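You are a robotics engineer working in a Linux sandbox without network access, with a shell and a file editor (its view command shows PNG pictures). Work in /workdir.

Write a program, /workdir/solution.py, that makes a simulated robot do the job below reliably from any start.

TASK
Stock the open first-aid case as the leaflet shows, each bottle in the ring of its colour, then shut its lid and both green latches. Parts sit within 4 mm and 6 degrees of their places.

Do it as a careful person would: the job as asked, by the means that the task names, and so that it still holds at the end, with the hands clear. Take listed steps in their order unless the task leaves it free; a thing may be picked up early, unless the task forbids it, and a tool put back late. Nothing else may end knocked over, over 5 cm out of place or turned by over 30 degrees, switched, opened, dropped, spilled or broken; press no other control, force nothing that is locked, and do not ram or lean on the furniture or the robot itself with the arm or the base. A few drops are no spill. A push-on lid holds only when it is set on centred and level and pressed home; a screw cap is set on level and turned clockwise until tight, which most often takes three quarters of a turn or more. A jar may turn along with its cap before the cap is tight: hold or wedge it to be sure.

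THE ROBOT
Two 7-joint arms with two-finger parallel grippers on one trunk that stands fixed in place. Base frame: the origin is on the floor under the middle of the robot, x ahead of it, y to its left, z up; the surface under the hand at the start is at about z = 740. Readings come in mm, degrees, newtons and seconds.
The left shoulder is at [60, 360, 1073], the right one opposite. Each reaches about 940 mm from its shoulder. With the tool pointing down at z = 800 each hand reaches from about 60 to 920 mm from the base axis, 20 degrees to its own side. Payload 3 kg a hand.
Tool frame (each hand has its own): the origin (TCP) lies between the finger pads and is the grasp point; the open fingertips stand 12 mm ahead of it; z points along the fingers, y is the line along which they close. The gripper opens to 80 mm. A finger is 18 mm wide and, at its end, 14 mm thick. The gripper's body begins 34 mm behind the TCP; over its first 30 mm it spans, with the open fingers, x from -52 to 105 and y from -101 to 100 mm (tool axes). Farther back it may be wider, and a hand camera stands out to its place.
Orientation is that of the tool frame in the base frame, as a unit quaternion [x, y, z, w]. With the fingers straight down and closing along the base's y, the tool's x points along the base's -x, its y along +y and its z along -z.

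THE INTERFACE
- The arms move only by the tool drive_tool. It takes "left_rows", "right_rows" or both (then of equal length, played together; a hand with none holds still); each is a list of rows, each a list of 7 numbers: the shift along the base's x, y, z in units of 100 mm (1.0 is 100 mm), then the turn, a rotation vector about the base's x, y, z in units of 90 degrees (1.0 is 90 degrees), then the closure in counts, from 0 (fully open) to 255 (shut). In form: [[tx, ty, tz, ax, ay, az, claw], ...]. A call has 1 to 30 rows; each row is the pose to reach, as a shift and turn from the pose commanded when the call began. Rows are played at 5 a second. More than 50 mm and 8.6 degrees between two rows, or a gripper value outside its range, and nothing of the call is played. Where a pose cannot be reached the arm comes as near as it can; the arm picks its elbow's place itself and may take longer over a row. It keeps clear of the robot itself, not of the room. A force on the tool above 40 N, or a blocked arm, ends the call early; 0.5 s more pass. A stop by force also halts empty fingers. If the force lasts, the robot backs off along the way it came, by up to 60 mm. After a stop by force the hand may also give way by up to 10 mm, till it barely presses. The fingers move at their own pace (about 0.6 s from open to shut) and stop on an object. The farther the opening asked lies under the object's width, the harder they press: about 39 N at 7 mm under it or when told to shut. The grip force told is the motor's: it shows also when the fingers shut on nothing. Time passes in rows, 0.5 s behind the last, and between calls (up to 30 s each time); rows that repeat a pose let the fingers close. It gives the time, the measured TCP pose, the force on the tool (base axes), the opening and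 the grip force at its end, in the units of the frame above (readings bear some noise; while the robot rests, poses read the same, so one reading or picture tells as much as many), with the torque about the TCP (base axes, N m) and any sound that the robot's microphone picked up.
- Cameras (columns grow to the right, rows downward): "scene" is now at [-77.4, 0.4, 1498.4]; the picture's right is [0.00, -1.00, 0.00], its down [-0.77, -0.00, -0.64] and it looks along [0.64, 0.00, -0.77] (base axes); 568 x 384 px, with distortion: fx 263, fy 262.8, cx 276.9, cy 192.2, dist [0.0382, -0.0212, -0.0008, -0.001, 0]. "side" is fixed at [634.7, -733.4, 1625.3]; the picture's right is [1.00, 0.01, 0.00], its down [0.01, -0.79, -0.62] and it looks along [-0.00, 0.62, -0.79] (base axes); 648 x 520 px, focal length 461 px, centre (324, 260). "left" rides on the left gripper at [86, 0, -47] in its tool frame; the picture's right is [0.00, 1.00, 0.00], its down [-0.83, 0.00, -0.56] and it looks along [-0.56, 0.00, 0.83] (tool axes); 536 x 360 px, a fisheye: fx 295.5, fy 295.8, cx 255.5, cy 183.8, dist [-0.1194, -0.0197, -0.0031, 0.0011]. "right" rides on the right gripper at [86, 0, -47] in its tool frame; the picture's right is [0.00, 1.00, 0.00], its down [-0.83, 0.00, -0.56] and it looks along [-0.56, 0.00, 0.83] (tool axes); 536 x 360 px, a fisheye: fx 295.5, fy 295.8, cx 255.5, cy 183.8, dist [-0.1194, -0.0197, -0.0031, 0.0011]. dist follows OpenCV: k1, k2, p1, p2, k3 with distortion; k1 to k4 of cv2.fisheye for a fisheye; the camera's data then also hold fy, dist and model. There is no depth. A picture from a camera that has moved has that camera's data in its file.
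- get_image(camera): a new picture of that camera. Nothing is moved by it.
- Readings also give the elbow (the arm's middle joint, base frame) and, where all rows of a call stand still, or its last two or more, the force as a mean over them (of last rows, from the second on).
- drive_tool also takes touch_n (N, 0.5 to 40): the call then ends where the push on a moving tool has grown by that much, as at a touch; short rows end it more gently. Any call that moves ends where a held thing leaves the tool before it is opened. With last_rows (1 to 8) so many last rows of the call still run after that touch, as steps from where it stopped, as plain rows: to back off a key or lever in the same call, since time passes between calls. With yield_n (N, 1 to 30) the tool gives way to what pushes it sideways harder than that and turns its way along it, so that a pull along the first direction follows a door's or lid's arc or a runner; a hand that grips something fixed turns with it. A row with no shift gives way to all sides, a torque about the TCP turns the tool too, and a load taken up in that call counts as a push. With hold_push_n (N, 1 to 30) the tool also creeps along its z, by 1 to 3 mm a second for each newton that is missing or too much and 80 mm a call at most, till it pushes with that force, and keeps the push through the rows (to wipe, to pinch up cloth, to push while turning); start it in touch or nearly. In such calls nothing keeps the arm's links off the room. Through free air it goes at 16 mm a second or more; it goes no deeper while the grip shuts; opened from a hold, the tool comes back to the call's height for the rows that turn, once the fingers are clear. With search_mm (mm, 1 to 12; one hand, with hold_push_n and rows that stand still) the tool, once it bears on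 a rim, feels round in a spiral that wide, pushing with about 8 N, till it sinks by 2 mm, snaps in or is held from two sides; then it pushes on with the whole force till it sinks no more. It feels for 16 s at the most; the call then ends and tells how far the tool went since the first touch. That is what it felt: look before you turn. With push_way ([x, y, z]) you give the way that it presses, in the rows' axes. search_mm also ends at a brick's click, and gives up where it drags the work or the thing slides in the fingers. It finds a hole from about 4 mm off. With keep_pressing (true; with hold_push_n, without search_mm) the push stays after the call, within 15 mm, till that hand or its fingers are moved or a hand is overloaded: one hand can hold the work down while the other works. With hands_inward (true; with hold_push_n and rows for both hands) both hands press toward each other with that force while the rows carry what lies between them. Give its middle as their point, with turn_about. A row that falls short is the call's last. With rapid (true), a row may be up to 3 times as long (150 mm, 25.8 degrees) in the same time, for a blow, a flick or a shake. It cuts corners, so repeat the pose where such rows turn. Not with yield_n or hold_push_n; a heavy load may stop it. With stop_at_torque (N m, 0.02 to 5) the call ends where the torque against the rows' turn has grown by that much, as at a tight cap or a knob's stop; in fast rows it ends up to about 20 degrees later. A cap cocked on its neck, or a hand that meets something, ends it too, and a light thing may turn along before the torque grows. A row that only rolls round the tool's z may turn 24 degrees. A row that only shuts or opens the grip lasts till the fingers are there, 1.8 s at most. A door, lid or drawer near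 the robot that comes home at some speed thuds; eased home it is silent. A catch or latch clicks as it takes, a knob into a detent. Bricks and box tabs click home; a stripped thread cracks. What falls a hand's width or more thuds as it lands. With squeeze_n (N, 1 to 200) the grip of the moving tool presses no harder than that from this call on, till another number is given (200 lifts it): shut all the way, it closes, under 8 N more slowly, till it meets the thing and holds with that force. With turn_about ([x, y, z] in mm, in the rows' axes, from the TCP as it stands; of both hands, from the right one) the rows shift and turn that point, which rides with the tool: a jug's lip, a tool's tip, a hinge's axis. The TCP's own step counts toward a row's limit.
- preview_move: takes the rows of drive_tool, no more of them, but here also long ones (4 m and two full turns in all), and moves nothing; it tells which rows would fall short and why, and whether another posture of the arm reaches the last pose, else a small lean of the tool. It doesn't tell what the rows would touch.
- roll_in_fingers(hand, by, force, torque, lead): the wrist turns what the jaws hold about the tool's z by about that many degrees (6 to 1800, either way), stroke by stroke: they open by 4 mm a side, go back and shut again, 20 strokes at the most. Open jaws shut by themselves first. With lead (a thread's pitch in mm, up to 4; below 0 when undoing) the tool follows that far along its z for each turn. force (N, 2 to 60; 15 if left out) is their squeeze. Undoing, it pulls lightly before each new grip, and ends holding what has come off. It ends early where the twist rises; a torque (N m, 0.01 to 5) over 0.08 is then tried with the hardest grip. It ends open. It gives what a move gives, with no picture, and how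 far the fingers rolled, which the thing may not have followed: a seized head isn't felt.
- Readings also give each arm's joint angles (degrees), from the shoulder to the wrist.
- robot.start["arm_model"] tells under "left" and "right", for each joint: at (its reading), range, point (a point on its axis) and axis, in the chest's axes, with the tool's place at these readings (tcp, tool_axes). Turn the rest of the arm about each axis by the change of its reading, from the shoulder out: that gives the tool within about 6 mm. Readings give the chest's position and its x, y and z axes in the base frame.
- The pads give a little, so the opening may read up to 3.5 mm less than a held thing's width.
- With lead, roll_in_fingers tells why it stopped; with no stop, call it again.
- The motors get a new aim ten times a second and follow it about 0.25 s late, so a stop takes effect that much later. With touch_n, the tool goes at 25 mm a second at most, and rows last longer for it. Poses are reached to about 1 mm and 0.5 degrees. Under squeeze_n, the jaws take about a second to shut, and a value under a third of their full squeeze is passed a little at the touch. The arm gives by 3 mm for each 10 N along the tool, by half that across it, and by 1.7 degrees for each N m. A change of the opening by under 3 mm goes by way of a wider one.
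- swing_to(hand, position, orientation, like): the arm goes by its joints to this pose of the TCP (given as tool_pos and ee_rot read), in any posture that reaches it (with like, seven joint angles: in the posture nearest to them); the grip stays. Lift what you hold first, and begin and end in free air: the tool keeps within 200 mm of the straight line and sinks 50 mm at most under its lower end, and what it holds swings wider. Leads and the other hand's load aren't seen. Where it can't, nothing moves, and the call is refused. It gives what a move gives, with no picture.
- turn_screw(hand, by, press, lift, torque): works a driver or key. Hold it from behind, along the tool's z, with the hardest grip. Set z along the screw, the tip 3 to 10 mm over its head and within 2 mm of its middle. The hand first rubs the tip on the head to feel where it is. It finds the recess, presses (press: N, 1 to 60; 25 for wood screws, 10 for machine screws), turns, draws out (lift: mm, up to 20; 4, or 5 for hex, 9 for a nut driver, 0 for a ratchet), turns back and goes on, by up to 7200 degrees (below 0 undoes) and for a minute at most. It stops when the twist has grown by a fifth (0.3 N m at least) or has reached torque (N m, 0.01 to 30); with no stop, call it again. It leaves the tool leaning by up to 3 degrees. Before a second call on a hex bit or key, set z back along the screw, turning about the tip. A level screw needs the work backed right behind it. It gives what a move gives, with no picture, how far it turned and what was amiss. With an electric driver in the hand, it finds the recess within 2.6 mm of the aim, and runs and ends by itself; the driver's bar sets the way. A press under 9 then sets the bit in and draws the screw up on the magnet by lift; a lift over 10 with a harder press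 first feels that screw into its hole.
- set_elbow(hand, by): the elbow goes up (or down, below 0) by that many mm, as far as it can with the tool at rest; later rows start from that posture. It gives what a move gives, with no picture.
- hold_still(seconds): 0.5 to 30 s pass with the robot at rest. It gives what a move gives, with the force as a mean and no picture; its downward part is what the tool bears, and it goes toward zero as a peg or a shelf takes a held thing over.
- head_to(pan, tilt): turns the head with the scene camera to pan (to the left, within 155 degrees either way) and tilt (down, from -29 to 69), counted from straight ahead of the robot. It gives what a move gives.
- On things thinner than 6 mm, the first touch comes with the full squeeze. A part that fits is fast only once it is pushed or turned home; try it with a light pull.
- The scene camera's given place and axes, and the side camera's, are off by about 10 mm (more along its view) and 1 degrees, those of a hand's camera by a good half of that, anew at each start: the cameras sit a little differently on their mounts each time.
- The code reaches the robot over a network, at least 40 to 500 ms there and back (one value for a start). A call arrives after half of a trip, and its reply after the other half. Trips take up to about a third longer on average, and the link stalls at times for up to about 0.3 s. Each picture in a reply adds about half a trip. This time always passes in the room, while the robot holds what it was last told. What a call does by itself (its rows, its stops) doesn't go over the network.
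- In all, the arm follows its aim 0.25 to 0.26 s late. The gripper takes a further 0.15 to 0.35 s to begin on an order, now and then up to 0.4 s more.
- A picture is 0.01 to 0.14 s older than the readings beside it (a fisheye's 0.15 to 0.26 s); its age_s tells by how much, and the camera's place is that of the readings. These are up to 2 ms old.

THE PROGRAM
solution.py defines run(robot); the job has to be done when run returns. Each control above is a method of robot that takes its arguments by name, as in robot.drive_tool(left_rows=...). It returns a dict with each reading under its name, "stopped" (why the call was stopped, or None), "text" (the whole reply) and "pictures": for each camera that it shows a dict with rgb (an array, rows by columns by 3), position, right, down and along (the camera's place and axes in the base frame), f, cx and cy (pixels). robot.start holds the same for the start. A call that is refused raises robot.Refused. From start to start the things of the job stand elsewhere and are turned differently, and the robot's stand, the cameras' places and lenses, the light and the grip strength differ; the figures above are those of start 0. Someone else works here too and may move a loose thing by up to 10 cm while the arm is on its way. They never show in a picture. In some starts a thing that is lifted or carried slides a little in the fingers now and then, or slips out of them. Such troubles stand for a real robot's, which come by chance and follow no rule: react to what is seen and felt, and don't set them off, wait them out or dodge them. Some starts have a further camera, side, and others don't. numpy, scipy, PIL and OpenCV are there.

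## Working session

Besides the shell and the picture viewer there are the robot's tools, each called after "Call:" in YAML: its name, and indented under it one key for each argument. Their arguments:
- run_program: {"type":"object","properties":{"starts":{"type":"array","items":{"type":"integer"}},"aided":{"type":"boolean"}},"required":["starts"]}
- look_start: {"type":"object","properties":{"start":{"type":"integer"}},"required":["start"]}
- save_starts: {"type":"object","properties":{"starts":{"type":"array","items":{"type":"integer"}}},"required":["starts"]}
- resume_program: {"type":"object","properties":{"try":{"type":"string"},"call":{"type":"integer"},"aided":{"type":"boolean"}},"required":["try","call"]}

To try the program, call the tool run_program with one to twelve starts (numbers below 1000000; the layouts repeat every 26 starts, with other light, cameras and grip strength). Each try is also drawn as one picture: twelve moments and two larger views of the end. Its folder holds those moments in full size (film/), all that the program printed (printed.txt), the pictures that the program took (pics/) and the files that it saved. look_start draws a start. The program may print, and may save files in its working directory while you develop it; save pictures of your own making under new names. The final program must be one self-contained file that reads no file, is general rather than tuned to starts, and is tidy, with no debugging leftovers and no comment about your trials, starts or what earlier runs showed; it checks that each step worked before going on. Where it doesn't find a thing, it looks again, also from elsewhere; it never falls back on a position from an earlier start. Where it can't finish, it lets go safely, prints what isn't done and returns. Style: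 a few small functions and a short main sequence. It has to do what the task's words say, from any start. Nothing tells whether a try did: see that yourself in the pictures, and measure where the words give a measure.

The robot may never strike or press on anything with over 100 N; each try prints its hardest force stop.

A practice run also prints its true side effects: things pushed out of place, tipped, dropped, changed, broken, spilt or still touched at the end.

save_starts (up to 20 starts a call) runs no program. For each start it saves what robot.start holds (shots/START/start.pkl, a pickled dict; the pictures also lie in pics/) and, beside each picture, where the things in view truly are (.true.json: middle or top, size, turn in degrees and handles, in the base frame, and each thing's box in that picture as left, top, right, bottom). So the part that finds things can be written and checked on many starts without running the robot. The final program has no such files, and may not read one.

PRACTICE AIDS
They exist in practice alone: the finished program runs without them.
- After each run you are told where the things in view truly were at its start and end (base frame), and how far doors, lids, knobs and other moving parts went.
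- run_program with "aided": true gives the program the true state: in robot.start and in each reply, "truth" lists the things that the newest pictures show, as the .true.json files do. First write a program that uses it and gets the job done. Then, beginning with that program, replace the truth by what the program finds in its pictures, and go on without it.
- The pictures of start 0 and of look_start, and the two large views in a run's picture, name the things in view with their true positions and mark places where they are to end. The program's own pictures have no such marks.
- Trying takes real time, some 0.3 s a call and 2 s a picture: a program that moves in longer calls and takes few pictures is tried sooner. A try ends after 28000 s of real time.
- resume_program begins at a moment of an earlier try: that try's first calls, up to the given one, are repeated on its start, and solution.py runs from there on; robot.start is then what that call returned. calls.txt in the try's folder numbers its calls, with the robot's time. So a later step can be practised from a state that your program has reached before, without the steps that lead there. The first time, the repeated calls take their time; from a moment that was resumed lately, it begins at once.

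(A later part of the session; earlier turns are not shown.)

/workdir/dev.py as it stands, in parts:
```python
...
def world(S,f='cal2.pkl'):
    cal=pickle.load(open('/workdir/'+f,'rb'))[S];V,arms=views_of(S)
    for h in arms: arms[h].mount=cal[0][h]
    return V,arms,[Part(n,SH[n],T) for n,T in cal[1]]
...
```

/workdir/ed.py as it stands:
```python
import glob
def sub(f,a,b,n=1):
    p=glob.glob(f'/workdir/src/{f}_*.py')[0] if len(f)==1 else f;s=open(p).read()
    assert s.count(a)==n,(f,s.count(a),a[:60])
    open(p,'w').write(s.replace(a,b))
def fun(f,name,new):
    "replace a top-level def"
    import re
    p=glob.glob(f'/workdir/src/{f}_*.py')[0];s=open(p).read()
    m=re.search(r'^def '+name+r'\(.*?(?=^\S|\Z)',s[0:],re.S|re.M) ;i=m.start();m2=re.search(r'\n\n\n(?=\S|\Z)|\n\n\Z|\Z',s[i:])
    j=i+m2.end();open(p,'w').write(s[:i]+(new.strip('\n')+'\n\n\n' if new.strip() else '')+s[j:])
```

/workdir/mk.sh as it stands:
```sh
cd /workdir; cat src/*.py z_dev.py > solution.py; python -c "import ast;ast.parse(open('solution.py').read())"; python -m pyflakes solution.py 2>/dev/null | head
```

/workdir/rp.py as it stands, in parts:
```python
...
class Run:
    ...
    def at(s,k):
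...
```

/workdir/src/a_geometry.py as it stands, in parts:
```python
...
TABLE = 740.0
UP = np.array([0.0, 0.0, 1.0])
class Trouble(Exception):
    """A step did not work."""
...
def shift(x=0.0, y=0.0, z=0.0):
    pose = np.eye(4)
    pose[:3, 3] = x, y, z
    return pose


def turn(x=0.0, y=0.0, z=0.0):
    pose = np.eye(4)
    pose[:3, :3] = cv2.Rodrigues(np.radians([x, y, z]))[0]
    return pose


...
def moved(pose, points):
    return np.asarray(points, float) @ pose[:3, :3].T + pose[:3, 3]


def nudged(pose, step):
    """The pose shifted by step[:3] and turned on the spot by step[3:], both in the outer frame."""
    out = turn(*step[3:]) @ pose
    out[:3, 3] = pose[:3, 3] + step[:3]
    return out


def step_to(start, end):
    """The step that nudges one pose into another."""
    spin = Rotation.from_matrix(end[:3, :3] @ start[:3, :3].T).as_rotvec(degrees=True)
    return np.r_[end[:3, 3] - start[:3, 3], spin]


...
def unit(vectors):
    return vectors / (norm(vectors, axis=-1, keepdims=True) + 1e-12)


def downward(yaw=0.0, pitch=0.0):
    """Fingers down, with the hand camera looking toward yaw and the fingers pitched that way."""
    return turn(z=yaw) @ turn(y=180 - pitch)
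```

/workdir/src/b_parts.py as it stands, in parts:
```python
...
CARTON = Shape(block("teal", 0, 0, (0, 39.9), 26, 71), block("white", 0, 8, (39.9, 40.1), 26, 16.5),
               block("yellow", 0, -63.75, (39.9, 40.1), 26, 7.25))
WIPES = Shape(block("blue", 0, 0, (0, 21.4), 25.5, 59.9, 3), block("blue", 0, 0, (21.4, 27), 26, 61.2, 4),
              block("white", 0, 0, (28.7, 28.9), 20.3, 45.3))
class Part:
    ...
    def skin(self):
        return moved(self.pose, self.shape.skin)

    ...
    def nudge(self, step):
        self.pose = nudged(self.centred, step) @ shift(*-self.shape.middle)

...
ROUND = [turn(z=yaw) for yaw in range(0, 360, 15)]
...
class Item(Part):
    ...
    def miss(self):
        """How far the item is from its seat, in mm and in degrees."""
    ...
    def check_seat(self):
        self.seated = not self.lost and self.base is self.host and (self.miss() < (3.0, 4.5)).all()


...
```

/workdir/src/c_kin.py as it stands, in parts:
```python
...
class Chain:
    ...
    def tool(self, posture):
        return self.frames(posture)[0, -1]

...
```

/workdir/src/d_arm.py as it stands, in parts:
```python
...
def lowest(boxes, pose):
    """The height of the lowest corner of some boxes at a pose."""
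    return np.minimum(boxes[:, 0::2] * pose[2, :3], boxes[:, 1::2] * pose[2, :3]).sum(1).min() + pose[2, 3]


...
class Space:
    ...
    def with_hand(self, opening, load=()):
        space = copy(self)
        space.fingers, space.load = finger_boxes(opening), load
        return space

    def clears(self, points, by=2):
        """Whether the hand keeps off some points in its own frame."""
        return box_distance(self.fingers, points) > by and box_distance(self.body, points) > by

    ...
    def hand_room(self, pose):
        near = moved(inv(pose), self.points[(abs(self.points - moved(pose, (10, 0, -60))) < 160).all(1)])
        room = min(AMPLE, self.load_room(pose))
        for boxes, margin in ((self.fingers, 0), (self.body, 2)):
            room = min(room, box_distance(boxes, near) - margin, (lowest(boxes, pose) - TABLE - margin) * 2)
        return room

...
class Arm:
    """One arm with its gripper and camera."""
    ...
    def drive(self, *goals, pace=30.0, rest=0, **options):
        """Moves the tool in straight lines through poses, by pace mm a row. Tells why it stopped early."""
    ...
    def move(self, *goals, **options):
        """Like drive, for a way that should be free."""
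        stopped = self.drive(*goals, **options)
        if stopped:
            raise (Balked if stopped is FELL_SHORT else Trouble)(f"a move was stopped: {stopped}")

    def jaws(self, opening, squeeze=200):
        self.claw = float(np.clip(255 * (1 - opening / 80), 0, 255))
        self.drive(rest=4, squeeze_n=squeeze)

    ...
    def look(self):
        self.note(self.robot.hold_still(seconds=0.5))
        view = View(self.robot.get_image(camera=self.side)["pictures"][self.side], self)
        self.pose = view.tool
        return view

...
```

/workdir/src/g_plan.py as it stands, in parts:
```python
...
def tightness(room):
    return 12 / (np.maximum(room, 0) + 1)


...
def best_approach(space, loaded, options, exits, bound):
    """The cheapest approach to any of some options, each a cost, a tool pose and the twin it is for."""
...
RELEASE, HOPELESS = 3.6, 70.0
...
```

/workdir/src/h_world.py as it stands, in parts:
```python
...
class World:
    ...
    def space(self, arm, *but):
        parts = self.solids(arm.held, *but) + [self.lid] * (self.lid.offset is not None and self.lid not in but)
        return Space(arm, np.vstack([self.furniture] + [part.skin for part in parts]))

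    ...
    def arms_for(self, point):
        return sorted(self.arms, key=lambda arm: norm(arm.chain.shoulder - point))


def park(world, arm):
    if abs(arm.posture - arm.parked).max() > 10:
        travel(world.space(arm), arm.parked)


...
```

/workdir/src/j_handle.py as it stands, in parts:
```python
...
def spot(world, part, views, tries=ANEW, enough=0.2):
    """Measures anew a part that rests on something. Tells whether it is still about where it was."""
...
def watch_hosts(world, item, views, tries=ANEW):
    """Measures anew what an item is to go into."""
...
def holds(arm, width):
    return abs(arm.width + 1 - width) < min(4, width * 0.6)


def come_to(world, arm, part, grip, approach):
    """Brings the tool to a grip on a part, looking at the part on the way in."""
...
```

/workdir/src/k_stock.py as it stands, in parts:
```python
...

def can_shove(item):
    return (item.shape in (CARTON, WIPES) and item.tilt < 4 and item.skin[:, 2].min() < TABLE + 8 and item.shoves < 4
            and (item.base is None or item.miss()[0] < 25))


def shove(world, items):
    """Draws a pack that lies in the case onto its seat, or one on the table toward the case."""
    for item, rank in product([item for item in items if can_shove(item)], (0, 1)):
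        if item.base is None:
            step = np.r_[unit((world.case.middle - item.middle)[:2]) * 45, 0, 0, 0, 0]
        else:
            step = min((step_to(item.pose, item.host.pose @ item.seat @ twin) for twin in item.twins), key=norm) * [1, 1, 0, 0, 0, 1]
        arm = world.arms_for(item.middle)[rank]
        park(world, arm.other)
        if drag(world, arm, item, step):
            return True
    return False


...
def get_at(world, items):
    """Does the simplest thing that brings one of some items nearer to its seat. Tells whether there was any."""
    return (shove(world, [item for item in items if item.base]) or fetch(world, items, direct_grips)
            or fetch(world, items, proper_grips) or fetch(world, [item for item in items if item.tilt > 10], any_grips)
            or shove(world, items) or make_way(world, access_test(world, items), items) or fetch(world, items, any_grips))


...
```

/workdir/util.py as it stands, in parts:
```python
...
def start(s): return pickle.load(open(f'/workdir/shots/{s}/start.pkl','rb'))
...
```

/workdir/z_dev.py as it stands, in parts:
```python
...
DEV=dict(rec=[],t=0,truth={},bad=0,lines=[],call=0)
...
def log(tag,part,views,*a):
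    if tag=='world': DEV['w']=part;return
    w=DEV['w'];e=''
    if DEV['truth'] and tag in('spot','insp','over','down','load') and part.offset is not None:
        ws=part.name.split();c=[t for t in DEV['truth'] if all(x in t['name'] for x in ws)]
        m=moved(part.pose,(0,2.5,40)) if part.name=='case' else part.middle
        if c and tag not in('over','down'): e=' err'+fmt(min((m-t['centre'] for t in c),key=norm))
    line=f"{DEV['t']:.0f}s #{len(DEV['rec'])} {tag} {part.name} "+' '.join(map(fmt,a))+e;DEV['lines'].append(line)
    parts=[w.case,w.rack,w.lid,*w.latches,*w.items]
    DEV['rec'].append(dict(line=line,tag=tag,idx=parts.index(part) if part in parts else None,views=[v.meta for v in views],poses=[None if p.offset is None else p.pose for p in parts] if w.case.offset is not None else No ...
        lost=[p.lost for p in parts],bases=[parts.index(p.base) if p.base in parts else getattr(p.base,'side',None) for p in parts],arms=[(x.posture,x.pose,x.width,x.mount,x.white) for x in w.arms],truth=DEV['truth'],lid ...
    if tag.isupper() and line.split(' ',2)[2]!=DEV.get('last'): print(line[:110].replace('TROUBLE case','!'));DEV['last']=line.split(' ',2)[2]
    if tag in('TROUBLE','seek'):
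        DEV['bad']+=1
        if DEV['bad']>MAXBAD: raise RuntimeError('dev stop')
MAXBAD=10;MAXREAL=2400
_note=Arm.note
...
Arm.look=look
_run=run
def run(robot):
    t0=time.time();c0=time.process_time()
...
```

```bash
cd /workdir && cat > e3.py <<'E'
from ed import *
fun('j','drag','''def plan_drag(space, item, goal):
    """The approach by which a fingertip can press on an item and follow it to a goal, and the opening for that."""
    shape = item.shape
    tops = shape.skin[shape.normals @ item.pose[2, :3] > 0.98]
    spots = np.array([tops[near].mean(0) for near in cKDTree(tops).query_ball_point(tops[::len(tops) // 24 + 1], 12)])
    middle = shape.middle + item.pose[2, :3] * shape.size / 2
    for points, opening, pitch in [([middle], 0, 0), (spots, 0, 0), (spots, 80, 0), (spots, 0, 20), (spots, 0, 40)]:
        hand, options = space.with_hand(opening), []
        for point, twin in product(moved(item.pose, points), ROUND):
            pose = shift(*point) @ twin @ downward(0, pitch) @ shift(0, opening * 0.58, -12)
            pose = shift(z=point[2] + 3 - lowest(hand.fingers, pose)) @ pose
            room = min(hand.hand_room(pose), hand.hand_room(goal @ inv(item.pose) @ pose))
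            if room > 3.5 and hand.clears(moved(inv(pose), item.skin)):
                options.append((tightness(room) + norm(point - item.middle) / 15, pose, inv(item.pose) @ pose))
        approach = best_approach(hand, hand, options, lambda _: [(0, [UP * 60]), (1, [UP * 25])], HOPELESS)
        if approach:
            break
    return approach, opening


def drag(world, arm, item, step):
    """Presses a fingertip on an item and draws it along by a step. Tells whether there was a way to."""
    motion = nudged(item.centred, step) @ inv(item.centred)
    approach, opening = plan_drag(world.space(arm, item), item, motion @ item.pose)
    if approach:
        park(world, arm.other)
        arm.jaws(opening)
        item.shoves += 1
        come_to(world, arm, item, approach.twin, approach)
        arm.drive(shift(z=-6) @ arm.aim, pace=0.7, touch_n=3)
        stopped = arm.drive(motion @ shift(z=-2) @ arm.pose, pace=max(norm(step) / 15, 1), rest=2)
        log("drag", item, [], step, stopped)
        item.nudge(step)
        arm.move(shift(*approach.shifts[0]) @ arm.aim, pace=8)
        views = [arm.look()]
        if item.base:
            watch_hosts(world, item, views)
        item.lost = not spot(world, item, views)
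        item.check_seat()
    return bool(approach)
''')
fun('k','can_shove','''def near_seat(item):
    """Whether an item is a pack that only needs to be drawn onto its seat."""
    return item.shape in (CARTON, WIPES) and item.base is item.host and item.tilt < 4 and item.offset[2, 3] < 7 and item.miss()[0] < 25


def shove_steps(world, item):
    """The steps by which an item that lies flat may be drawn: onto its seat, into the middle of the case, or nearer the robot."""
    if item.round or item.shoves > 3 or item.skin[:, 2].min() > TABLE + 7 or abs(item.pose[2, :3]).max() < 0.99:
        return []
    if near_seat(item):
        return [min((step_to(item.pose, item.host.pose @ item.seat @ twin) for twin in item.twins), key=norm) * [1, 1, 0, 0, 0, 1]]
    if item.base:
        steps = [-world.case.pose[:3, 0] * moved(inv(world.case.pose), item.middle)[0]]
    else:
        inward = unit((world.arms_for(item.middle)[0].chain.shoulder - item.middle) * [1, 1, 0])
        steps = [unit((world.case.middle - item.middle) * [1, 1, 0]) * 45] + [moved(turn(z=yaw), inward) * 45 for yaw in (0, 35, -35)]
    tree, body = world.space(world.arms[0], item).tree, item.skin[item.skin[:, 2] > item.skin[:, 2].min() + 2.5]
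    return [np.r_[step, 0, 0, 0] for step in steps if norm(step) > 10 and np.ptp(item.skin[:, 2]) < 2 * np.median(item.shape.size)
            and tree.query(body + step)[0].min() > (0 if item.base else 6)][:2]
''')
fun('k','shove','''def shove(world, items):
    """Draws the first of some items that can be to a better place. Tells whether there was one."""
    return any(drag(world, arm, item, step) for item in items for step in shove_steps(world, item) for arm in world.arms_for(item.middle))
''')
sub('k','can_shove(item)','near_seat(item)',2)
sub('k','shove(world, [item for item in items if item.base])','shove(world, filter(near_seat, items))')
sub('k',''' and np.ptp(item.skin[:, 2]) < 2 * np.median(item.shape.size)
            and tree''',''' and tree''')
sub('k','''    if item.round or item.shoves > 3 or item.skin[:, 2].min() > TABLE + 7 or abs(item.pose[2, :3]).max() < 0.99:''','''    upright = abs(item.pose[2, :3]) > 0.99
    if item.round or item.shoves > 3 or item.skin[:, 2].min() > TABLE + 7 or not upright.any() or item.shape.size[~upright].min() < 45:''')
E
python e3.py; cat > t10.py <<'E'
from t9 import *
def dr(w,it,name):
    t0=time.time();S=shove_steps(w,it)
    for s in S:
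        for arm in w.arms_for(it.middle):
            a,o=plan_drag(w.space(arm,it),it,nudged(it.centred,s)@inv(it.centred)@it.pose)
            if a: print(name,s,arm.side,a.cost,o,a.twin[:3,3],round(time.time()-t0));return
    print(name,'NONE',len(S),round(time.time()-t0))
R=Run('025_start44');w,it,_=R.at(65);dr(w,it,'far carrier');w,it,_=R.at(43);dr(w,it,'carton')
R=Run('025_start31');w,_,_=R.at(1)
for it in w.items[:2]:
    keep=it.offset
    for x in (-95,-73,68):
        it.base=w.case;it.offset=shift(x,0,4)@turn(z=90)@it.lies[1];dr(w,it,f'{it.name} flat in case {x}')
    it.base=None;it.offset=keep
E
python t10.py
```

```text
far carrier [-32.81  30.8   -0.     0.     0.     0.  ] right 8.60093094022365 0 [ 48.94 -46.45  40.98] 5
carton [-6.96 -1.27 -0.   -0.    0.   -0.56] left 5.408394065709172 0 [ 0.04  0.01 55.1 ] 0
low divider flat in case -95 NONE 0 0
low divider flat in case -73 NONE 0 0
low divider flat in case 68 NONE 0 0
tall divider flat in case -95 NONE 1 20
tall divider flat in case -73 NONE 1 21
tall divider flat in case 68 NONE 1 21
```

```bash
cd /workdir && cat > e4.py <<'E'
from ed import *
sub('k','.min() < 45:','.min() < 25:')
sub('k','* moved(inv(world.case.pose), item.middle)[0]]','* np.clip(moved(inv(world.case.pose), item.middle)[0], -40, 40)]')
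sub('z_dev.py','''_run=run
''','''DROP=0.0
def inject(arm,goal):
    it=arm.held
    if it is None or not DROP: DEV['carry']=None;return
    if 'rng' not in DEV:
        DEV['rng']=np.random.default_rng(int(abs(np.array(arm.robot.start['left_ft_force']+arm.robot.start['right_tool_pos'])@[1e4,1e5,1e6,10,100,1000]))+SEED);DEV['first']=DEV['rng'].choice(FIRSTS)
    rng=DEV['rng']
    if DEV.get('carry') is not it:
        DEV['carry']=it;DEV['count']=rng.integers(2,10) if DEV['w'].items.index(it)>=DEV['first'] and rng.random()<DROP and it not in DEV.setdefault('dropped',[]) else -1
    DEV['count']-=1
    if DEV['count']==0:
        DEV['dropped'].append(it);v=step_to(arm.aim,goal)[:3];v=unit(v)*min(norm(v)/6,12)
        if v[2]<0: v[2]=0
        log('drop',it,[],it.middle-UP*TABLE,moved(inv(DEV['w'].case.pose),it.middle))
        arm.claw=255*max(1-(arm.width+7)/80,0);_drive(arm,shift(*v*3)@arm.aim,pace=max(norm(v),1),rest=6);arm.claw=255.0;_drive(arm,rest=4)
        if not holds(arm,it.width): raise Trouble('dropped '+it.name)
_drive,_swing=Arm.drive,Arm.swing
def drive(self,*g,**k):
    if g and (self.held or not self.other.held): inject(self,g[-1])
    return _drive(self,*g,**k)
def swing(self,q,insist):
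    if self.held: inject(self,self.chain.tool(q))
    return _swing(self,q,insist)
Arm.drive,Arm.swing=drive,swing
DROP=0.55;SEED=0;FIRSTS=[0,0,2,4,5,9,10,12]
_run=run
''')
sub('z_dev.py','MAXBAD=10;MAXREAL=2400','MAXBAD=32;MAXREAL=2400')
sub('z_dev.py',"tag in('spot','insp','over','down','load')","tag in('spot','insp','over','down','load','seek')")
sub('z_dev.py',"if tag.isupper() and","if tag.isupper() and not DROP and")
E
python e4.py; python t10.py; sh mk.sh
```

```text
far carrier [-32.81  30.8   -0.     0.     0.     0.  ] right 8.60093094022365 0 [ 48.94 -46.45  40.98] 4
carton [-6.96 -1.27 -0.   -0.    0.   -0.56] left 5.408394065709172 0 [ 0.04  0.01 55.1 ] 0
low divider flat in case -95 NONE 1 23
low divider flat in case -73 NONE 1 19
low divider flat in case 68 [-39.89  -2.9   -0.02   0.     0.     0.  ] right 6.849567795607042 80 [-34.16  16.52 -31.  ] 5
tall divider flat in case -95 NONE 1 22
tall divider flat in case -73 NONE 1 24
tall divider flat in case 68 [-39.89  -2.9   -0.02   0.     0.     0.  ] right 7.175421191731592 80 [-38.11  16.52 -18.27] 6
```

Call:
run_program:
  starts: [30,47,44,37,33,32,34,36,38,39]
  aided: true

```text
start 30: the program ran to its end; ended at 2399 s after 1233 calls; force stops 0; side effects: none; picture: runs/027_start30/film.png
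truly, at the start (base frame, mm): first-aid case middle [629.0, 44.0, 780.0], turned 84.0 degrees; low divider middle [703.0, 298.0, 767.0], turned -81.0 degrees; tall divider middle [752.0, 306.0, 780.0], turned -81.0 degrees; chest syrup carton middle [630.0, 566.0, 760.0], turned 102.0 degrees; blue wipes pack middle [727.0, 443.0, 754.0], turned 108.0 degrees; spirit bottle middle [883.0, -384.0, 798.0], turned 156.0 degrees; lotion bottle middle [711.0, -332.0, 789.0], turned 4.0 degrees; saline bottle middle [875.0, -306.0, 788.0], turned -58.0 degrees; iodine bottle middle [807.0, -306.0, 784.0], turned -46.0 degrees; bottle carrier middle [887.0, -97.0, 784.0], turned 15.0 degrees; sleeved gauze bandage middle [499.0, -186.0, 754.0], turned 174.0 degrees; sleeved gauze bandage middle [591.0, -189.0, 754.0], turned -180.0 degrees; pink strapping roll middle [769.0, -150.0, 752.0], turned 134.0 degrees; pink strapping roll middle [632.0, -396.0, 752.0], turned -172.0 degrees; blue strapping roll middle [547.0, -350.0, 752.0], turned -150.0 degrees; blue strapping roll middle [738.0, -253.0, 752.0], turned 162.0 degrees
truly, at the end (base frame, mm): first-aid case middle [631.0, 47.0, 780.0], turned 84.0 degrees; low divider middle [629.0, -5.0, 765.0], turned 174.0 degrees; tall divider middle [636.0, 80.0, 778.0], turned 174.0 degrees; chest syrup carton middle [623.0, -47.0, 764.0], turned -97.0 degrees; blue wipes pack middle [632.0, 36.0, 758.0], turned 84.0 degrees; spirit bottle middle [588.0, 116.0, 806.0], turned -60.0 degrees; lotion bottle middle [695.0, 146.0, 797.0], turned -63.0 degrees; saline bottle middle [620.0, 160.0, 796.0], turned 25.0 degrees; iodine bottle middle [665.0, 101.0, 792.0], turned -51.0 degrees; bottle carrier middle [642.0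, 131.0, 788.0], turned 83.0 degrees; sleeved gauze bandage middle [620.0, -61.0, 806.0], turned -96.0 degrees; sleeved gauze bandage middle [625.0, -22.0, 806.0], turned 84.0 degrees; pink strapping roll middle [682.0, 42.0, 804.0], turned 158.0 degrees; pink strapping roll middle [632.0, -396.0, 752.0], turned -172.0 degrees; blue strapping roll middle [582.0, 53.0, 804.0], turned 174.0 degrees; blue strapping roll middle [738.0, -253.0, 752.0], turned 162.0 degrees
dev stop
END 2398 real 2385 cpu 638 open: ['pink roll', 'blue roll', 'pink roll']

start 47: the program ran to its end; ended at 830 s after 371 calls; force stops 0; side effects: fa rack is still touched; picture: runs/027_start47/film.png
truly, at the start (base frame, mm): first-aid case middle [588.0, -68.0, 780.0], turned -97.0 degrees; low divider middle [733.0, 267.0, 767.0], turned -77.0 degrees; tall divider middle [782.0, 279.0, 780.0], turned -77.0 degrees; chest syrup carton middle [628.0, 440.0, 760.0], turned 140.0 degrees; blue wipes pack middle [788.0, 436.0, 754.0], turned -46.0 degrees; spirit bottle middle [386.0, -144.0, 798.0], turned 51.0 degrees; lotion bottle middle [695.0, -494.0, 789.0], turned 81.0 degrees; saline bottle middle [891.0, -449.0, 788.0], turned 8.0 degrees; iodine bottle middle [706.0, -331.0, 784.0], turned 116.0 degrees; bottle carrier middle [870.0, -9.0, 784.0], turned 91.0 degrees; sleeved gauze bandage middle [452.0, -295.0, 754.0], turned -144.0 degrees; sleeved gauze bandage middle [576.0, -306.0, 754.0], turned 173.0 degrees; pink strapping roll middle [619.0, -444.0, 752.0], turned 67.0 degrees; pink strapping roll middle [473.0, -478.0, 752.0], turned -123.0 degrees; blue strapping roll middle [617.0, -518.0, 752.0], turned 153.0 degrees; blue strapping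 roll middle [813.0, -382.0, 752.0], turned 97.0 degrees
truly, at the end (base frame, mm): first-aid case middle [587.0, -70.0, 780.0], turned -156.0 degrees; low divider middle [634.0, -47.0, 765.0], turned 114.0 degrees; tall divider middle [556.0, -81.0, 778.0], turned 114.0 degrees; chest syrup carton middle [673.0, -31.0, 764.0], turned 24.0 degrees; blue wipes pack middle [596.0, -64.0, 758.0], turned -156.0 degrees; spirit bottle middle [386.0, -144.0, 798.0], turned 51.0 degrees; lotion bottle middle [695.0, -494.0, 789.0], turned 81.0 degrees; saline bottle middle [891.0, -449.0, 788.0], turned 8.0 degrees; iodine bottle middle [706.0, -331.0, 784.0], turned 116.0 degrees; bottle carrier middle [869.0, -9.0, 958.0], turned 91.0 degrees; sleeved gauze bandage middle [452.0, -295.0, 754.0], turned -144.0 degrees; sleeved gauze bandage middle [576.0, -306.0, 754.0], turned 173.0 degrees; pink strapping roll middle [619.0, -444.0, 752.0], turned 67.0 degrees; pink strapping roll middle [473.0, -478.0, 752.0], turned -123.0 degrees; blue strapping roll middle [617.0, -518.0, 752.0], turned 153.0 degrees; blue strapping roll middle [813.0, -382.0, 752.0], turned 97.0 degrees
Stopped: there is no free spot for the bottle carrier
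Not done: the bottle carrier is not in its place; the iodine bottle is not in its place; the saline bottle is not in its place; the lotion bottle is not in its place; the spirit bottle is not in its place; the tray is not in its place; the gauze bandage is not in its place; the gauze bandage is not in its place; the blue roll is not in its place; the pink roll is not in its place; the blue roll is not in its place; the pink roll is not in its place; the beige roll is not in its place; the lid is not shut; the left latch is not shut; the right latch is not shut
END 830 real 954 cpu 188 open: ['bottle carrier', 'iodine bottle', 'saline bottle']

start 44: the program ran to its end; ended at 1045 s after 465 calls; force stops 0; side effects: none; picture: runs/027_start44/film.png
truly, at the start (base frame, mm): first-aid case middle [658.0, 59.0, 780.0], turned 8.0 degrees; low divider middle [790.0, 262.0, 767.0], turned -72.0 degrees; tall divider middle [837.0, 277.0, 780.0], turned -72.0 degrees; chest syrup carton middle [769.0, 549.0, 760.0], turned -78.0 degrees; blue wipes pack middle [563.0, 479.0, 754.0], turned -4.0 degrees; spirit bottle middle [784.0, -327.0, 798.0], turned 116.0 degrees; lotion bottle middle [607.0, -396.0, 789.0], turned -99.0 degrees; saline bottle middle [740.0, -92.0, 788.0], turned 136.0 degrees; iodine bottle middle [900.0, 29.0, 784.0], turned -60.0 degrees; bottle carrier middle [902.0, -185.0, 784.0], turned -161.0 degrees; sleeved gauze bandage middle [604.0, -189.0, 754.0], turned 173.0 degrees; sleeved gauze bandage middle [691.0, -242.0, 754.0], turned -171.0 degrees; pink strapping roll middle [804.0, -417.0, 752.0], turned 82.0 degrees; pink strapping roll middle [923.0, -373.0, 752.0], turned 96.0 degrees; blue strapping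 roll middle [776.0, -243.0, 752.0], turned -19.0 degrees; blue strapping roll middle [508.0, -238.0, 752.0], turned -73.0 degrees
truly, at the end (base frame, mm): first-aid case middle [658.0, 59.0, 780.0], turned 8.0 degrees; low divider middle [789.0, 262.0, 767.0], turned -72.0 degrees; tall divider middle [814.0, 259.0, 776.0], turned -72.0 degrees; chest syrup carton middle [769.0, 549.0, 760.0], turned -78.0 degrees; blue wipes pack middle [563.0, 479.0, 754.0], turned -4.0 degrees; spirit bottle middle [784.0, -327.0, 798.0], turned 116.0 degrees; lotion bottle middle [607.0, -396.0, 789.0], turned -99.0 degrees; saline bottle middle [740.0, -92.0, 788.0], turned 136.0 degrees; iodine bottle middle [900.0, 29.0, 784.0], turned -60.0 degrees; bottle carrier middle [902.0, -185.0, 784.0], turned -161.0 degrees; sleeved gauze bandage middle [604.0, -189.0, 754.0], turned 173.0 degrees; sleeved gauze bandage middle [691.0, -242.0, 754.0], turned -171.0 degrees; pink strapping roll middle [804.0, -417.0, 752.0], turned 82.0 degrees; pink strapping roll middle [923.0, -373.0, 752.0], turned 96.0 degrees; blue strapping roll middle [776.0, -243.0, 752.0], turned -19.0 degrees; blue strapping roll middle [508.0, -238.0, 752.0], turned -73.0 degrees
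dev stop
END 1045 real 1309 cpu 384 open: ['low divider', 'tall divider', 'syrup carton']

start 37: the program ran to its end; ended at 2683 s after 1392 calls; force stops 0; side effects: none; picture: runs/027_start37/film.png
truly, at the start (base frame, mm): first-aid case middle [593.0, 46.0, 780.0], turned -100.0 degrees; low divider middle [694.0, 320.0, 767.0], turned -70.0 degrees; tall divider middle [741.0, 337.0, 780.0], turned -70.0 degrees; chest syrup carton middle [405.0, 478.0, 760.0], turned 1.0 degrees; blue wipes pack middle [688.0, 504.0, 754.0], turned -30.0 degrees; spirit bottle middle [624.0, -148.0, 798.0], turned -89.0 degrees; lotion bottle middle [581.0, -385.0, 789.0], turned -103.0 degrees; saline bottle middle [693.0, -212.0, 788.0], turned -86.0 degrees; iodine bottle middle [919.0, -225.0, 784.0], turned -33.0 degrees; bottle carrier middle [849.0, -106.0, 784.0], turned -72.0 degrees; sleeved gauze bandage middle [503.0, -225.0, 754.0], turned 164.0 degrees; sleeved gauze bandage middle [571.0, -195.0, 754.0], turned -180.0 degrees; pink strapping roll middle [355.0, -276.0, 752.0], turned -173.0 degrees; pink strapping roll middle [809.0, -325.0, 752.0], turned 139.0 degrees; blue strapping roll middle [740.0, -310.0, 752.0], turned -144.0 degrees; blue strapping roll middle [432.0, -93.0, 752.0], turned -53.0 degrees
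truly, at the end (base frame, mm): first-aid case middle [592.0, 48.0, 780.0], turned -99.0 degrees; low divider middle [598.0, 100.0, 765.0], turned -9.0 degrees; tall divider middle [583.0, 16.0, 778.0], turned 171.0 degrees; blue wipes pack middle [591.0, 60.0, 758.0], turned -100.0 degrees; spirit bottle middle [630.0, -25.0, 806.0], turned -159.0 degrees; lotion bottle middle [522.0, -50.0, 797.0], turned -53.0 degrees; saline bottle middle [596.0, -68.0, 796.0], turned 18.0 degrees; iodine bottle middle [555.0, -7.0, 792.0], turned 32.0 degrees; bottle carrier middle [576.0, -37.0, 788.0], turned -100.0 degrees; sleeved gauze bandage middle [602.0, 117.0, 806.0], turned 81.0 degrees; sleeved gauze bandage middle [608.0, 156.0, 806.0], turned 81.0 degrees; pink strapping roll middle [541.0, 58.0, 804.0], turned 151.0 degrees; pink strapping roll middle [540.0, 59.0, 829.0], turned -170.0 degrees; blue strapping roll middle [640.0, 41.0, 829.0], turned -138.0 degrees; blue strapping roll middle [639.0, 41.0, 804.0], turned -168.0 degrees; elastic bandage middle [590.0, 50.0, 817.0], turned -50.0 degrees
ts)
  File "scipy/spatial/_ckdtree.pyx", line 829, in scipy.spatial._ckdtree.cKDTree.query
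    def _reshape_dispatcher(a, /, shape=None, order=None, *, newshape=None,
    
  File "solution.py", line 2505, in late
    def late(*a): raise TimeoutError('dev time')
TimeoutError: dev time

END 2683 real 2400 cpu 590 open: ['blue roll']

start 33: the program ran to its end; ended at 2318 s after 1358 calls; force stops 0; side effects: none; picture: runs/027_start33/film.png
truly, at the start (base frame, mm): first-aid case middle [414.0, 41.0, 780.0], turned -179.0 degrees; low divider middle [753.0, 273.0, 767.0], turned -93.0 degrees; tall divider middle [803.0, 271.0, 780.0], turned -93.0 degrees; chest syrup carton middle [581.0, 481.0, 760.0], turned 110.0 degrees; blue wipes pack middle [783.0, 469.0, 754.0], turned 171.0 degrees; spirit bottle middle [450.0, -251.0, 798.0], turned 85.0 degrees; lotion bottle middle [897.0, -449.0, 789.0], turned 143.0 degrees; saline bottle middle [703.0, -501.0, 788.0], turned 82.0 degrees; iodine bottle middle [615.0, -413.0, 784.0], turned 132.0 degrees; bottle carrier middle [851.0, -23.0, 784.0], turned -176.0 degrees; sleeved gauze bandage middle [560.0, -167.0, 754.0], turned -177.0 degrees; sleeved gauze bandage middle [729.0, -267.0, 754.0], turned -156.0 degrees; pink strapping roll middle [768.0, -441.0, 752.0], turned 171.0 degrees; pink strapping roll middle [438.0, -436.0, 752.0], turned 72.0 degrees; blue strapping roll middle [567.0, -345.0, 752.0], turned 172.0 degrees; blue strapping roll middle [938.0, -341.0, 752.0], turned 141.0 degrees
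truly, at the end (base frame, mm): first-aid case middle [407.0, 164.0, 780.0], turned 124.0 degrees; low divider middle [439.0, 122.0, 765.0], turned 34.0 degrees; tall divider middle [390.0, 193.0, 778.0], turned -146.0 degrees; chest syrup carton middle [460.0, 86.0, 764.0], turned -56.0 degrees; blue wipes pack middle [414.0, 157.0, 758.0], turned 124.0 degrees; spirit bottle middle [330.0, 189.0, 806.0], turned -155.0 degrees; lotion bottle middle [391.0, 281.0, 797.0], turned -108.0 degrees; saline bottle middle [324.0, 243.0, 796.0], turned 12.0 degrees; iodine bottle middle [398.0, 227.0, 792.0], turned -179.0 degrees; bottle carrier middle [361.0, 235.0, 788.0], turned 124.0 degrees; sleeved gauze bandage middle [469.0, 74.0, 806.0], turned -56.0 degrees; sleeved gauze bandage middle [447.0, 110.0, 806.0], turned -56.0 degrees; pink strapping roll middle [450.0, 194.0, 804.0], turned -134.0 degrees; pink strapping roll middle [438.0, -436.0, 752.0], turned 72.0 degrees; blue strapping roll middle [567.0, -345.0, 752.0], turned 172.0 degrees; blue strapping roll middle [367.0, 138.0, 804.0], turned -5.0 degrees
dev stop
END 2318 real 1996 cpu 394 open: ['blue roll', 'blue roll', 'pink roll']

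start 32: the program ran to its end; ended at 1230 s after 700 calls; force stops 0; side effects: none; picture: runs/027_start32/film.png
truly, at the start (base frame, mm): first-aid case middle [479.0, -48.0, 780.0], turned 172.0 degrees; low divider middle [725.0, 296.0, 767.0], turned -101.0 degrees; tall divider middle [774.0, 287.0, 780.0], turned -101.0 degrees; chest syrup carton middle [498.0, 418.0, 760.0], turned -100.0 degrees; blue wipes pack middle [681.0, 485.0, 754.0], turned -39.0 degrees; spirit bottle middle [798.0, -383.0, 798.0], turned -88.0 degrees; lotion bottle middle [743.0, -272.0, 789.0], turned -85.0 degrees; saline bottle middle [899.0, -338.0, 788.0], turned -166.0 degrees; iodine bottle middle [697.0, -453.0, 784.0], turned 165.0 degrees; bottle carrier middle [785.0, -49.0, 784.0], turned 166.0 degrees; sleeved gauze bandage middle [494.0, -237.0, 754.0], turned 167.0 degrees; sleeved gauze bandage middle [616.0, -289.0, 754.0], turned 174.0 degrees; pink strapping roll middle [617.0, -418.0, 752.0], turned -158.0 degrees; pink strapping roll middle [418.0, -426.0, 752.0], turned -170.0 degrees; blue strapping roll middle [384.0, -198.0, 752.0], turned -157.0 degrees; blue strapping roll middle [396.0, -268.0, 752.0], turned -89.0 degrees
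truly, at the end (base frame, mm): first-aid case middle [480.0, -44.0, 780.0], turned 170.0 degrees; low divider middle [754.0, 291.0, 762.0], turned -101.0 degrees; tall divider middle [630.0, 110.0, 774.0], turned -90.0 degrees; chest syrup carton middle [498.0, 418.0, 760.0], turned -100.0 degrees; blue wipes pack middle [681.0, 485.0, 754.0], turned -39.0 degrees; spirit bottle middle [798.0, -383.0, 798.0], turned -88.0 degrees; lotion bottle middle [743.0, -272.0, 789.0], turned -85.0 degrees; saline bottle middle [899.0, -338.0, 788.0], turned -166.0 degrees; iodine bottle middle [697.0, -453.0, 784.0], turned 165.0 degrees; bottle carrier middle [785.0, -49.0, 784.0], turned 166.0 degrees; sleeved gauze bandage middle [494.0, -237.0, 754.0], turned 167.0 degrees; sleeved gauze bandage middle [616.0, -289.0, 754.0], turned 174.0 degrees; pink strapping roll middle [617.0, -418.0, 752.0], turned -158.0 degrees; pink strapping roll middle [418.0, -426.0, 752.0], turned -170.0 degrees; blue strapping roll middle [384.0, -198.0, 752.0], turned -157.0 degrees; blue strapping roll middle [396.0, -268.0, 752.0], turned -89.0 degrees
Not done: the low divider is not in its place; the tall divider is not in its place; the syrup carton is not in its place; the wipes pack is not in its place; the bottle carrier is not in its place; the iodine bottle is not in its place; the saline bottle is not in its place; the lotion bottle is not in its place; the spirit bottle is not in its place; the tray is not in its place; the gauze bandage is not in its place; the gauze bandage is not in its place; the blue roll is not in its place; the pink roll is not in its place; the blue roll is not in its place; the pink roll is not in its place; the beige roll is not in its place; the lid is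 not shut; the left latch is not shut; the right latch is not shut
END 1230 real 1074 cpu 133 open: ['low divider', 'tall divider', 'syrup carton']

start 34: the program ran to its end; ended at 3280 s after 1563 calls; force stops 0; side effects: none; picture: runs/027_start34/film.png
truly, at the start (base frame, mm): first-aid case middle [467.0, 133.0, 780.0], turned 82.0 degrees; low divider middle [718.0, 321.0, 767.0], turned -114.0 degrees; tall divider middle [764.0, 301.0, 780.0], turned -114.0 degrees; chest syrup carton middle [584.0, 563.0, 760.0], turned 1.0 degrees; blue wipes pack middle [726.0, 528.0, 754.0], turned 100.0 degrees; spirit bottle middle [443.0, -342.0, 798.0], turned 34.0 degrees; lotion bottle middle [719.0, -256.0, 789.0], turned -25.0 degrees; saline bottle middle [768.0, -3.0, 788.0], turned 51.0 degrees; iodine bottle middle [862.0, -316.0, 784.0], turned -82.0 degrees; bottle carrier middle [768.0, -135.0, 784.0], turned -90.0 degrees; sleeved gauze bandage middle [628.0, -31.0, 754.0], turned -171.0 degrees; sleeved gauze bandage middle [494.0, -116.0, 754.0], turned 146.0 degrees; pink strapping roll middle [620.0, -145.0, 752.0], turned 44.0 degrees; pink strapping roll middle [527.0, -219.0, 752.0], turned -135.0 degrees; blue strapping roll middle [643.0, -266.0, 752.0], turned -44.0 degrees; blue strapping roll middle [267.0, -112.0, 752.0], turned -23.0 degrees
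truly, at the end (base frame, mm): first-aid case middle [513.0, 48.0, 780.0], turned 123.0 degrees; low divider middle [543.0, 5.0, 765.0], turned 33.0 degrees; tall divider middle [496.0, 78.0, 778.0], turned -147.0 degrees; chest syrup carton middle [565.0, -29.0, 764.0], turned -57.0 degrees; blue wipes pack middle [517.0, 41.0, 758.0], turned -57.0 degrees; spirit bottle middle [436.0, 75.0, 806.0], turned 82.0 degrees; lotion bottle middle [500.0, 166.0, 797.0], turned 22.0 degrees; saline bottle middle [432.0, 130.0, 796.0], turned -156.0 degrees; iodine bottle middle [504.0, 112.0, 792.0], turned 26.0 degrees; bottle carrier middle [468.0, 121.0, 788.0], turned 122.0 degrees; sleeved gauze bandage middle [552.0, -7.0, 806.0], turned 123.0 degrees; sleeved gauze bandage middle [574.0, -41.0, 806.0], turned -57.0 degrees; pink strapping roll middle [620.0, -145.0, 752.0], turned 44.0 degrees; pink strapping roll middle [557.0, 78.0, 804.0], turned -117.0 degrees; blue strapping roll middle [643.0, -266.0, 752.0], turned -44.0 degrees; blue strapping roll middle [473.0, 24.0, 804.0], turned 174.0 degrees
d(inward, points))
  File "solution.py", line 177, in hides
    near = norm(np.cross(rays, self.middle - eye), axis=1) < radius
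    return sqrt(add.reduce(s, axis=axis, keepdims=keepdims))
  File "solution.py", line 2505, in late
    def late(*a): raise TimeoutError('dev time')
TimeoutError: dev time

END 3279 real 2400 cpu 381 open: ['pink roll', 'blue roll', 'pink roll']

start 36: the program ran to its end; ended at 2305 s after 1335 calls; force stops 0; side effects: none; picture: runs/027_start36/film.png
truly, at the start (base frame, mm): first-aid case middle [594.0, 27.0, 780.0], turned -3.0 degrees; low divider middle [762.0, 289.0, 767.0], turned -72.0 degrees; tall divider middle [810.0, 304.0, 780.0], turned -72.0 degrees; chest syrup carton middle [578.0, 460.0, 760.0], turned -129.0 degrees; blue wipes pack middle [746.0, 464.0, 754.0], turned -11.0 degrees; spirit bottle middle [462.0, -463.0, 798.0], turned 127.0 degrees; lotion bottle middle [748.0, -338.0, 789.0], turned 133.0 degrees; saline bottle middle [378.0, -238.0, 788.0], turned 96.0 degrees; iodine bottle middle [647.0, -350.0, 784.0], turned 13.0 degrees; bottle carrier middle [891.0, -141.0, 784.0], turned 72.0 degrees; sleeved gauze bandage middle [509.0, -242.0, 754.0], turned -168.0 degrees; sleeved gauze bandage middle [702.0, -217.0, 754.0], turned 149.0 degrees; pink strapping roll middle [485.0, -109.0, 752.0], turned -80.0 degrees; pink strapping roll middle [597.0, -480.0, 752.0], turned 157.0 degrees; blue strapping roll middle [594.0, -160.0, 752.0], turned 139.0 degrees; blue strapping roll middle [515.0, -347.0, 752.0], turned 149.0 degrees
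truly, at the end (base frame, mm): first-aid case middle [591.0, 26.0, 780.0], turned -4.0 degrees; low divider middle [539.0, 27.0, 765.0], turned -94.0 degrees; tall divider middle [625.0, 21.0, 778.0], turned -94.0 degrees; chest syrup carton middle [497.0, 29.0, 764.0], turned 176.0 degrees; blue wipes pack middle [579.0, 25.0, 758.0], turned 176.0 degrees; spirit bottle middle [658.0, 71.0, 806.0], turned -162.0 degrees; lotion bottle middle [692.0, -35.0, 797.0], turned 158.0 degrees; saline bottle middle [703.0, 42.0, 796.0], turned 166.0 degrees; iodine bottle middle [646.0, -5.0, 792.0], turned -21.0 degrees; bottle carrier middle [675.0, 19.0, 788.0], turned -5.0 degrees; sleeved gauze bandage middle [483.0, 31.0, 806.0], turned 176.0 degrees; sleeved gauze bandage middle [524.0, 28.0, 806.0], turned 177.0 degrees; pink strapping roll middle [485.0, -109.0, 752.0], turned -80.0 degrees; pink strapping roll middle [589.0, -25.0, 804.0], turned -87.0 degrees; blue strapping roll middle [596.0, 74.0, 804.0], turned 90.0 degrees; blue strapping roll middle [515.0, -347.0, 752.0], turned 149.0 degrees
dev stop
END 2304 real 2024 cpu 423 open: ['blue roll', 'pink roll', 'blue roll']

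start 38: the program ran to its end; ended at 2212 s after 1304 calls; force stops 0; side effects: none; picture: runs/027_start38/film.png
truly, at the start (base frame, mm): first-aid case middle [400.0, -52.0, 780.0], turned 7.0 degrees; low divider middle [698.0, 100.0, 767.0], turned -102.0 degrees; tall divider middle [746.0, 90.0, 780.0], turned -102.0 degrees; chest syrup carton middle [484.0, 363.0, 760.0], turned -73.0 degrees; blue wipes pack middle [652.0, 442.0, 754.0], turned -100.0 degrees; spirit bottle middle [905.0, -405.0, 798.0], turned -159.0 degrees; lotion bottle middle [664.0, -430.0, 789.0], turned -168.0 degrees; saline bottle middle [580.0, -180.0, 788.0], turned 177.0 degrees; iodine bottle middle [761.0, -430.0, 784.0], turned 175.0 degrees; bottle carrier middle [770.0, -151.0, 784.0], turned 81.0 degrees; sleeved gauze bandage middle [437.0, -253.0, 754.0], turned -167.0 degrees; sleeved gauze bandage middle [503.0, -333.0, 754.0], turned 180.0 degrees; pink strapping roll middle [376.0, -429.0, 752.0], turned -94.0 degrees; pink strapping roll middle [610.0, -312.0, 752.0], turned -99.0 degrees; blue strapping roll middle [635.0, -40.0, 752.0], turned 169.0 degrees; blue strapping roll middle [673.0, -266.0, 752.0], turned 122.0 degrees
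truly, at the end (base frame, mm): first-aid case middle [394.0, -54.0, 780.0], turned 6.0 degrees; low divider middle [343.0, -62.0, 765.0], turned 96.0 degrees; tall divider middle [429.0, -52.0, 778.0], turned -84.0 degrees; chest syrup carton middle [303.0, -66.0, 764.0], turned -173.0 degrees; blue wipes pack middle [384.0, -56.0, 758.0], turned -174.0 degrees; spirit bottle middle [453.0, 3.0, 806.0], turned -125.0 degrees; lotion bottle middle [507.0, -94.0, 797.0], turned -102.0 degrees; saline bottle middle [504.0, -18.0, 796.0], turned 134.0 degrees; iodine bottle middle [456.0, -75.0, 792.0], turned -119.0 degrees; bottle carrier middle [480.0, -46.0, 788.0], turned 6.0 degrees; sleeved gauze bandage middle [328.0, -64.0, 806.0], turned 6.0 degrees; sleeved gauze bandage middle [287.0, -67.0, 806.0], turned 6.0 degrees; pink strapping roll middle [401.0, -106.0, 804.0], turned -27.0 degrees; pink strapping roll middle [610.0, -312.0, 752.0], turned -99.0 degrees; blue strapping roll middle [636.0, -39.0, 752.0], turned 168.0 degrees; blue strapping roll middle [590.0, -46.0, 758.0], turned -151.0 degrees
dev stop
END 2212 real 1958 cpu 374 open: ['blue roll', 'pink roll', 'blue roll']

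start 39: the program ran to its end; ended at 2388 s after 1363 calls; force stops 0; side effects: none; picture: runs/027_start39/film.png
truly, at the start (base frame, mm): first-aid case middle [417.0, -21.0, 780.0], turned 160.0 degrees; low divider middle [667.0, 240.0, 767.0], turned -95.0 degrees; tall divider middle [717.0, 236.0, 780.0], turned -95.0 degrees; chest syrup carton middle [562.0, 432.0, 760.0], turned -53.0 degrees; blue wipes pack middle [733.0, 447.0, 754.0], turned 163.0 degrees; spirit bottle middle [837.0, -521.0, 798.0], turned -41.0 degrees; lotion bottle middle [651.0, -493.0, 789.0], turned 13.0 degrees; saline bottle middle [695.0, -312.0, 788.0], turned -24.0 degrees; iodine bottle middle [381.0, -353.0, 784.0], turned 180.0 degrees; bottle carrier middle [731.0, -43.0, 784.0], turned -89.0 degrees; sleeved gauze bandage middle [523.0, -287.0, 754.0], turned -179.0 degrees; sleeved gauze bandage middle [604.0, -330.0, 754.0], turned -156.0 degrees; pink strapping roll middle [422.0, -225.0, 752.0], turned 51.0 degrees; pink strapping roll middle [761.0, -272.0, 752.0], turned -85.0 degrees; blue strapping roll middle [661.0, -230.0, 752.0], turned 173.0 degrees; blue strapping roll middle [763.0, -539.0, 752.0], turned 7.0 degrees
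truly, at the end (base frame, mm): first-aid case middle [418.0, -26.0, 780.0], turned 162.0 degrees; low divider middle [468.0, -40.0, 765.0], turned 72.0 degrees; tall divider middle [387.0, -13.0, 778.0], turned -108.0 degrees; chest syrup carton middle [509.0, -52.0, 764.0], turned 162.0 degrees; blue wipes pack middle [430.0, -26.0, 758.0], turned -18.0 degrees; spirit bottle middle [341.0, -52.0, 806.0], turned -120.0 degrees; lotion bottle middle [333.0, 59.0, 797.0], turned 54.0 degrees; saline bottle middle [303.0, -13.0, 796.0], turned 34.0 degrees; iodine bottle middle [371.0, 19.0, 792.0], turned -169.0 degrees; bottle carrier middle [337.0, 3.0, 788.0], turned 162.0 degrees; sleeved gauze bandage middle [520.0, -58.0, 806.0], turned 162.0 degrees; sleeved gauze bandage middle [483.0, -45.0, 806.0], turned 162.0 degrees; pink strapping roll middle [422.0, -225.0, 752.0], turned 51.0 degrees; pink strapping roll middle [434.0, 24.0, 804.0], turned 2.0 degrees; blue strapping roll middle [661.0, -230.0, 752.0], turned 173.0 degrees; blue strapping roll middle [580.0, -97.0, 758.0], turned -145.0 degrees
dev stop
END 2388 real 2104 cpu 384 open: ['blue roll', 'blue roll', 'pink roll']
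```

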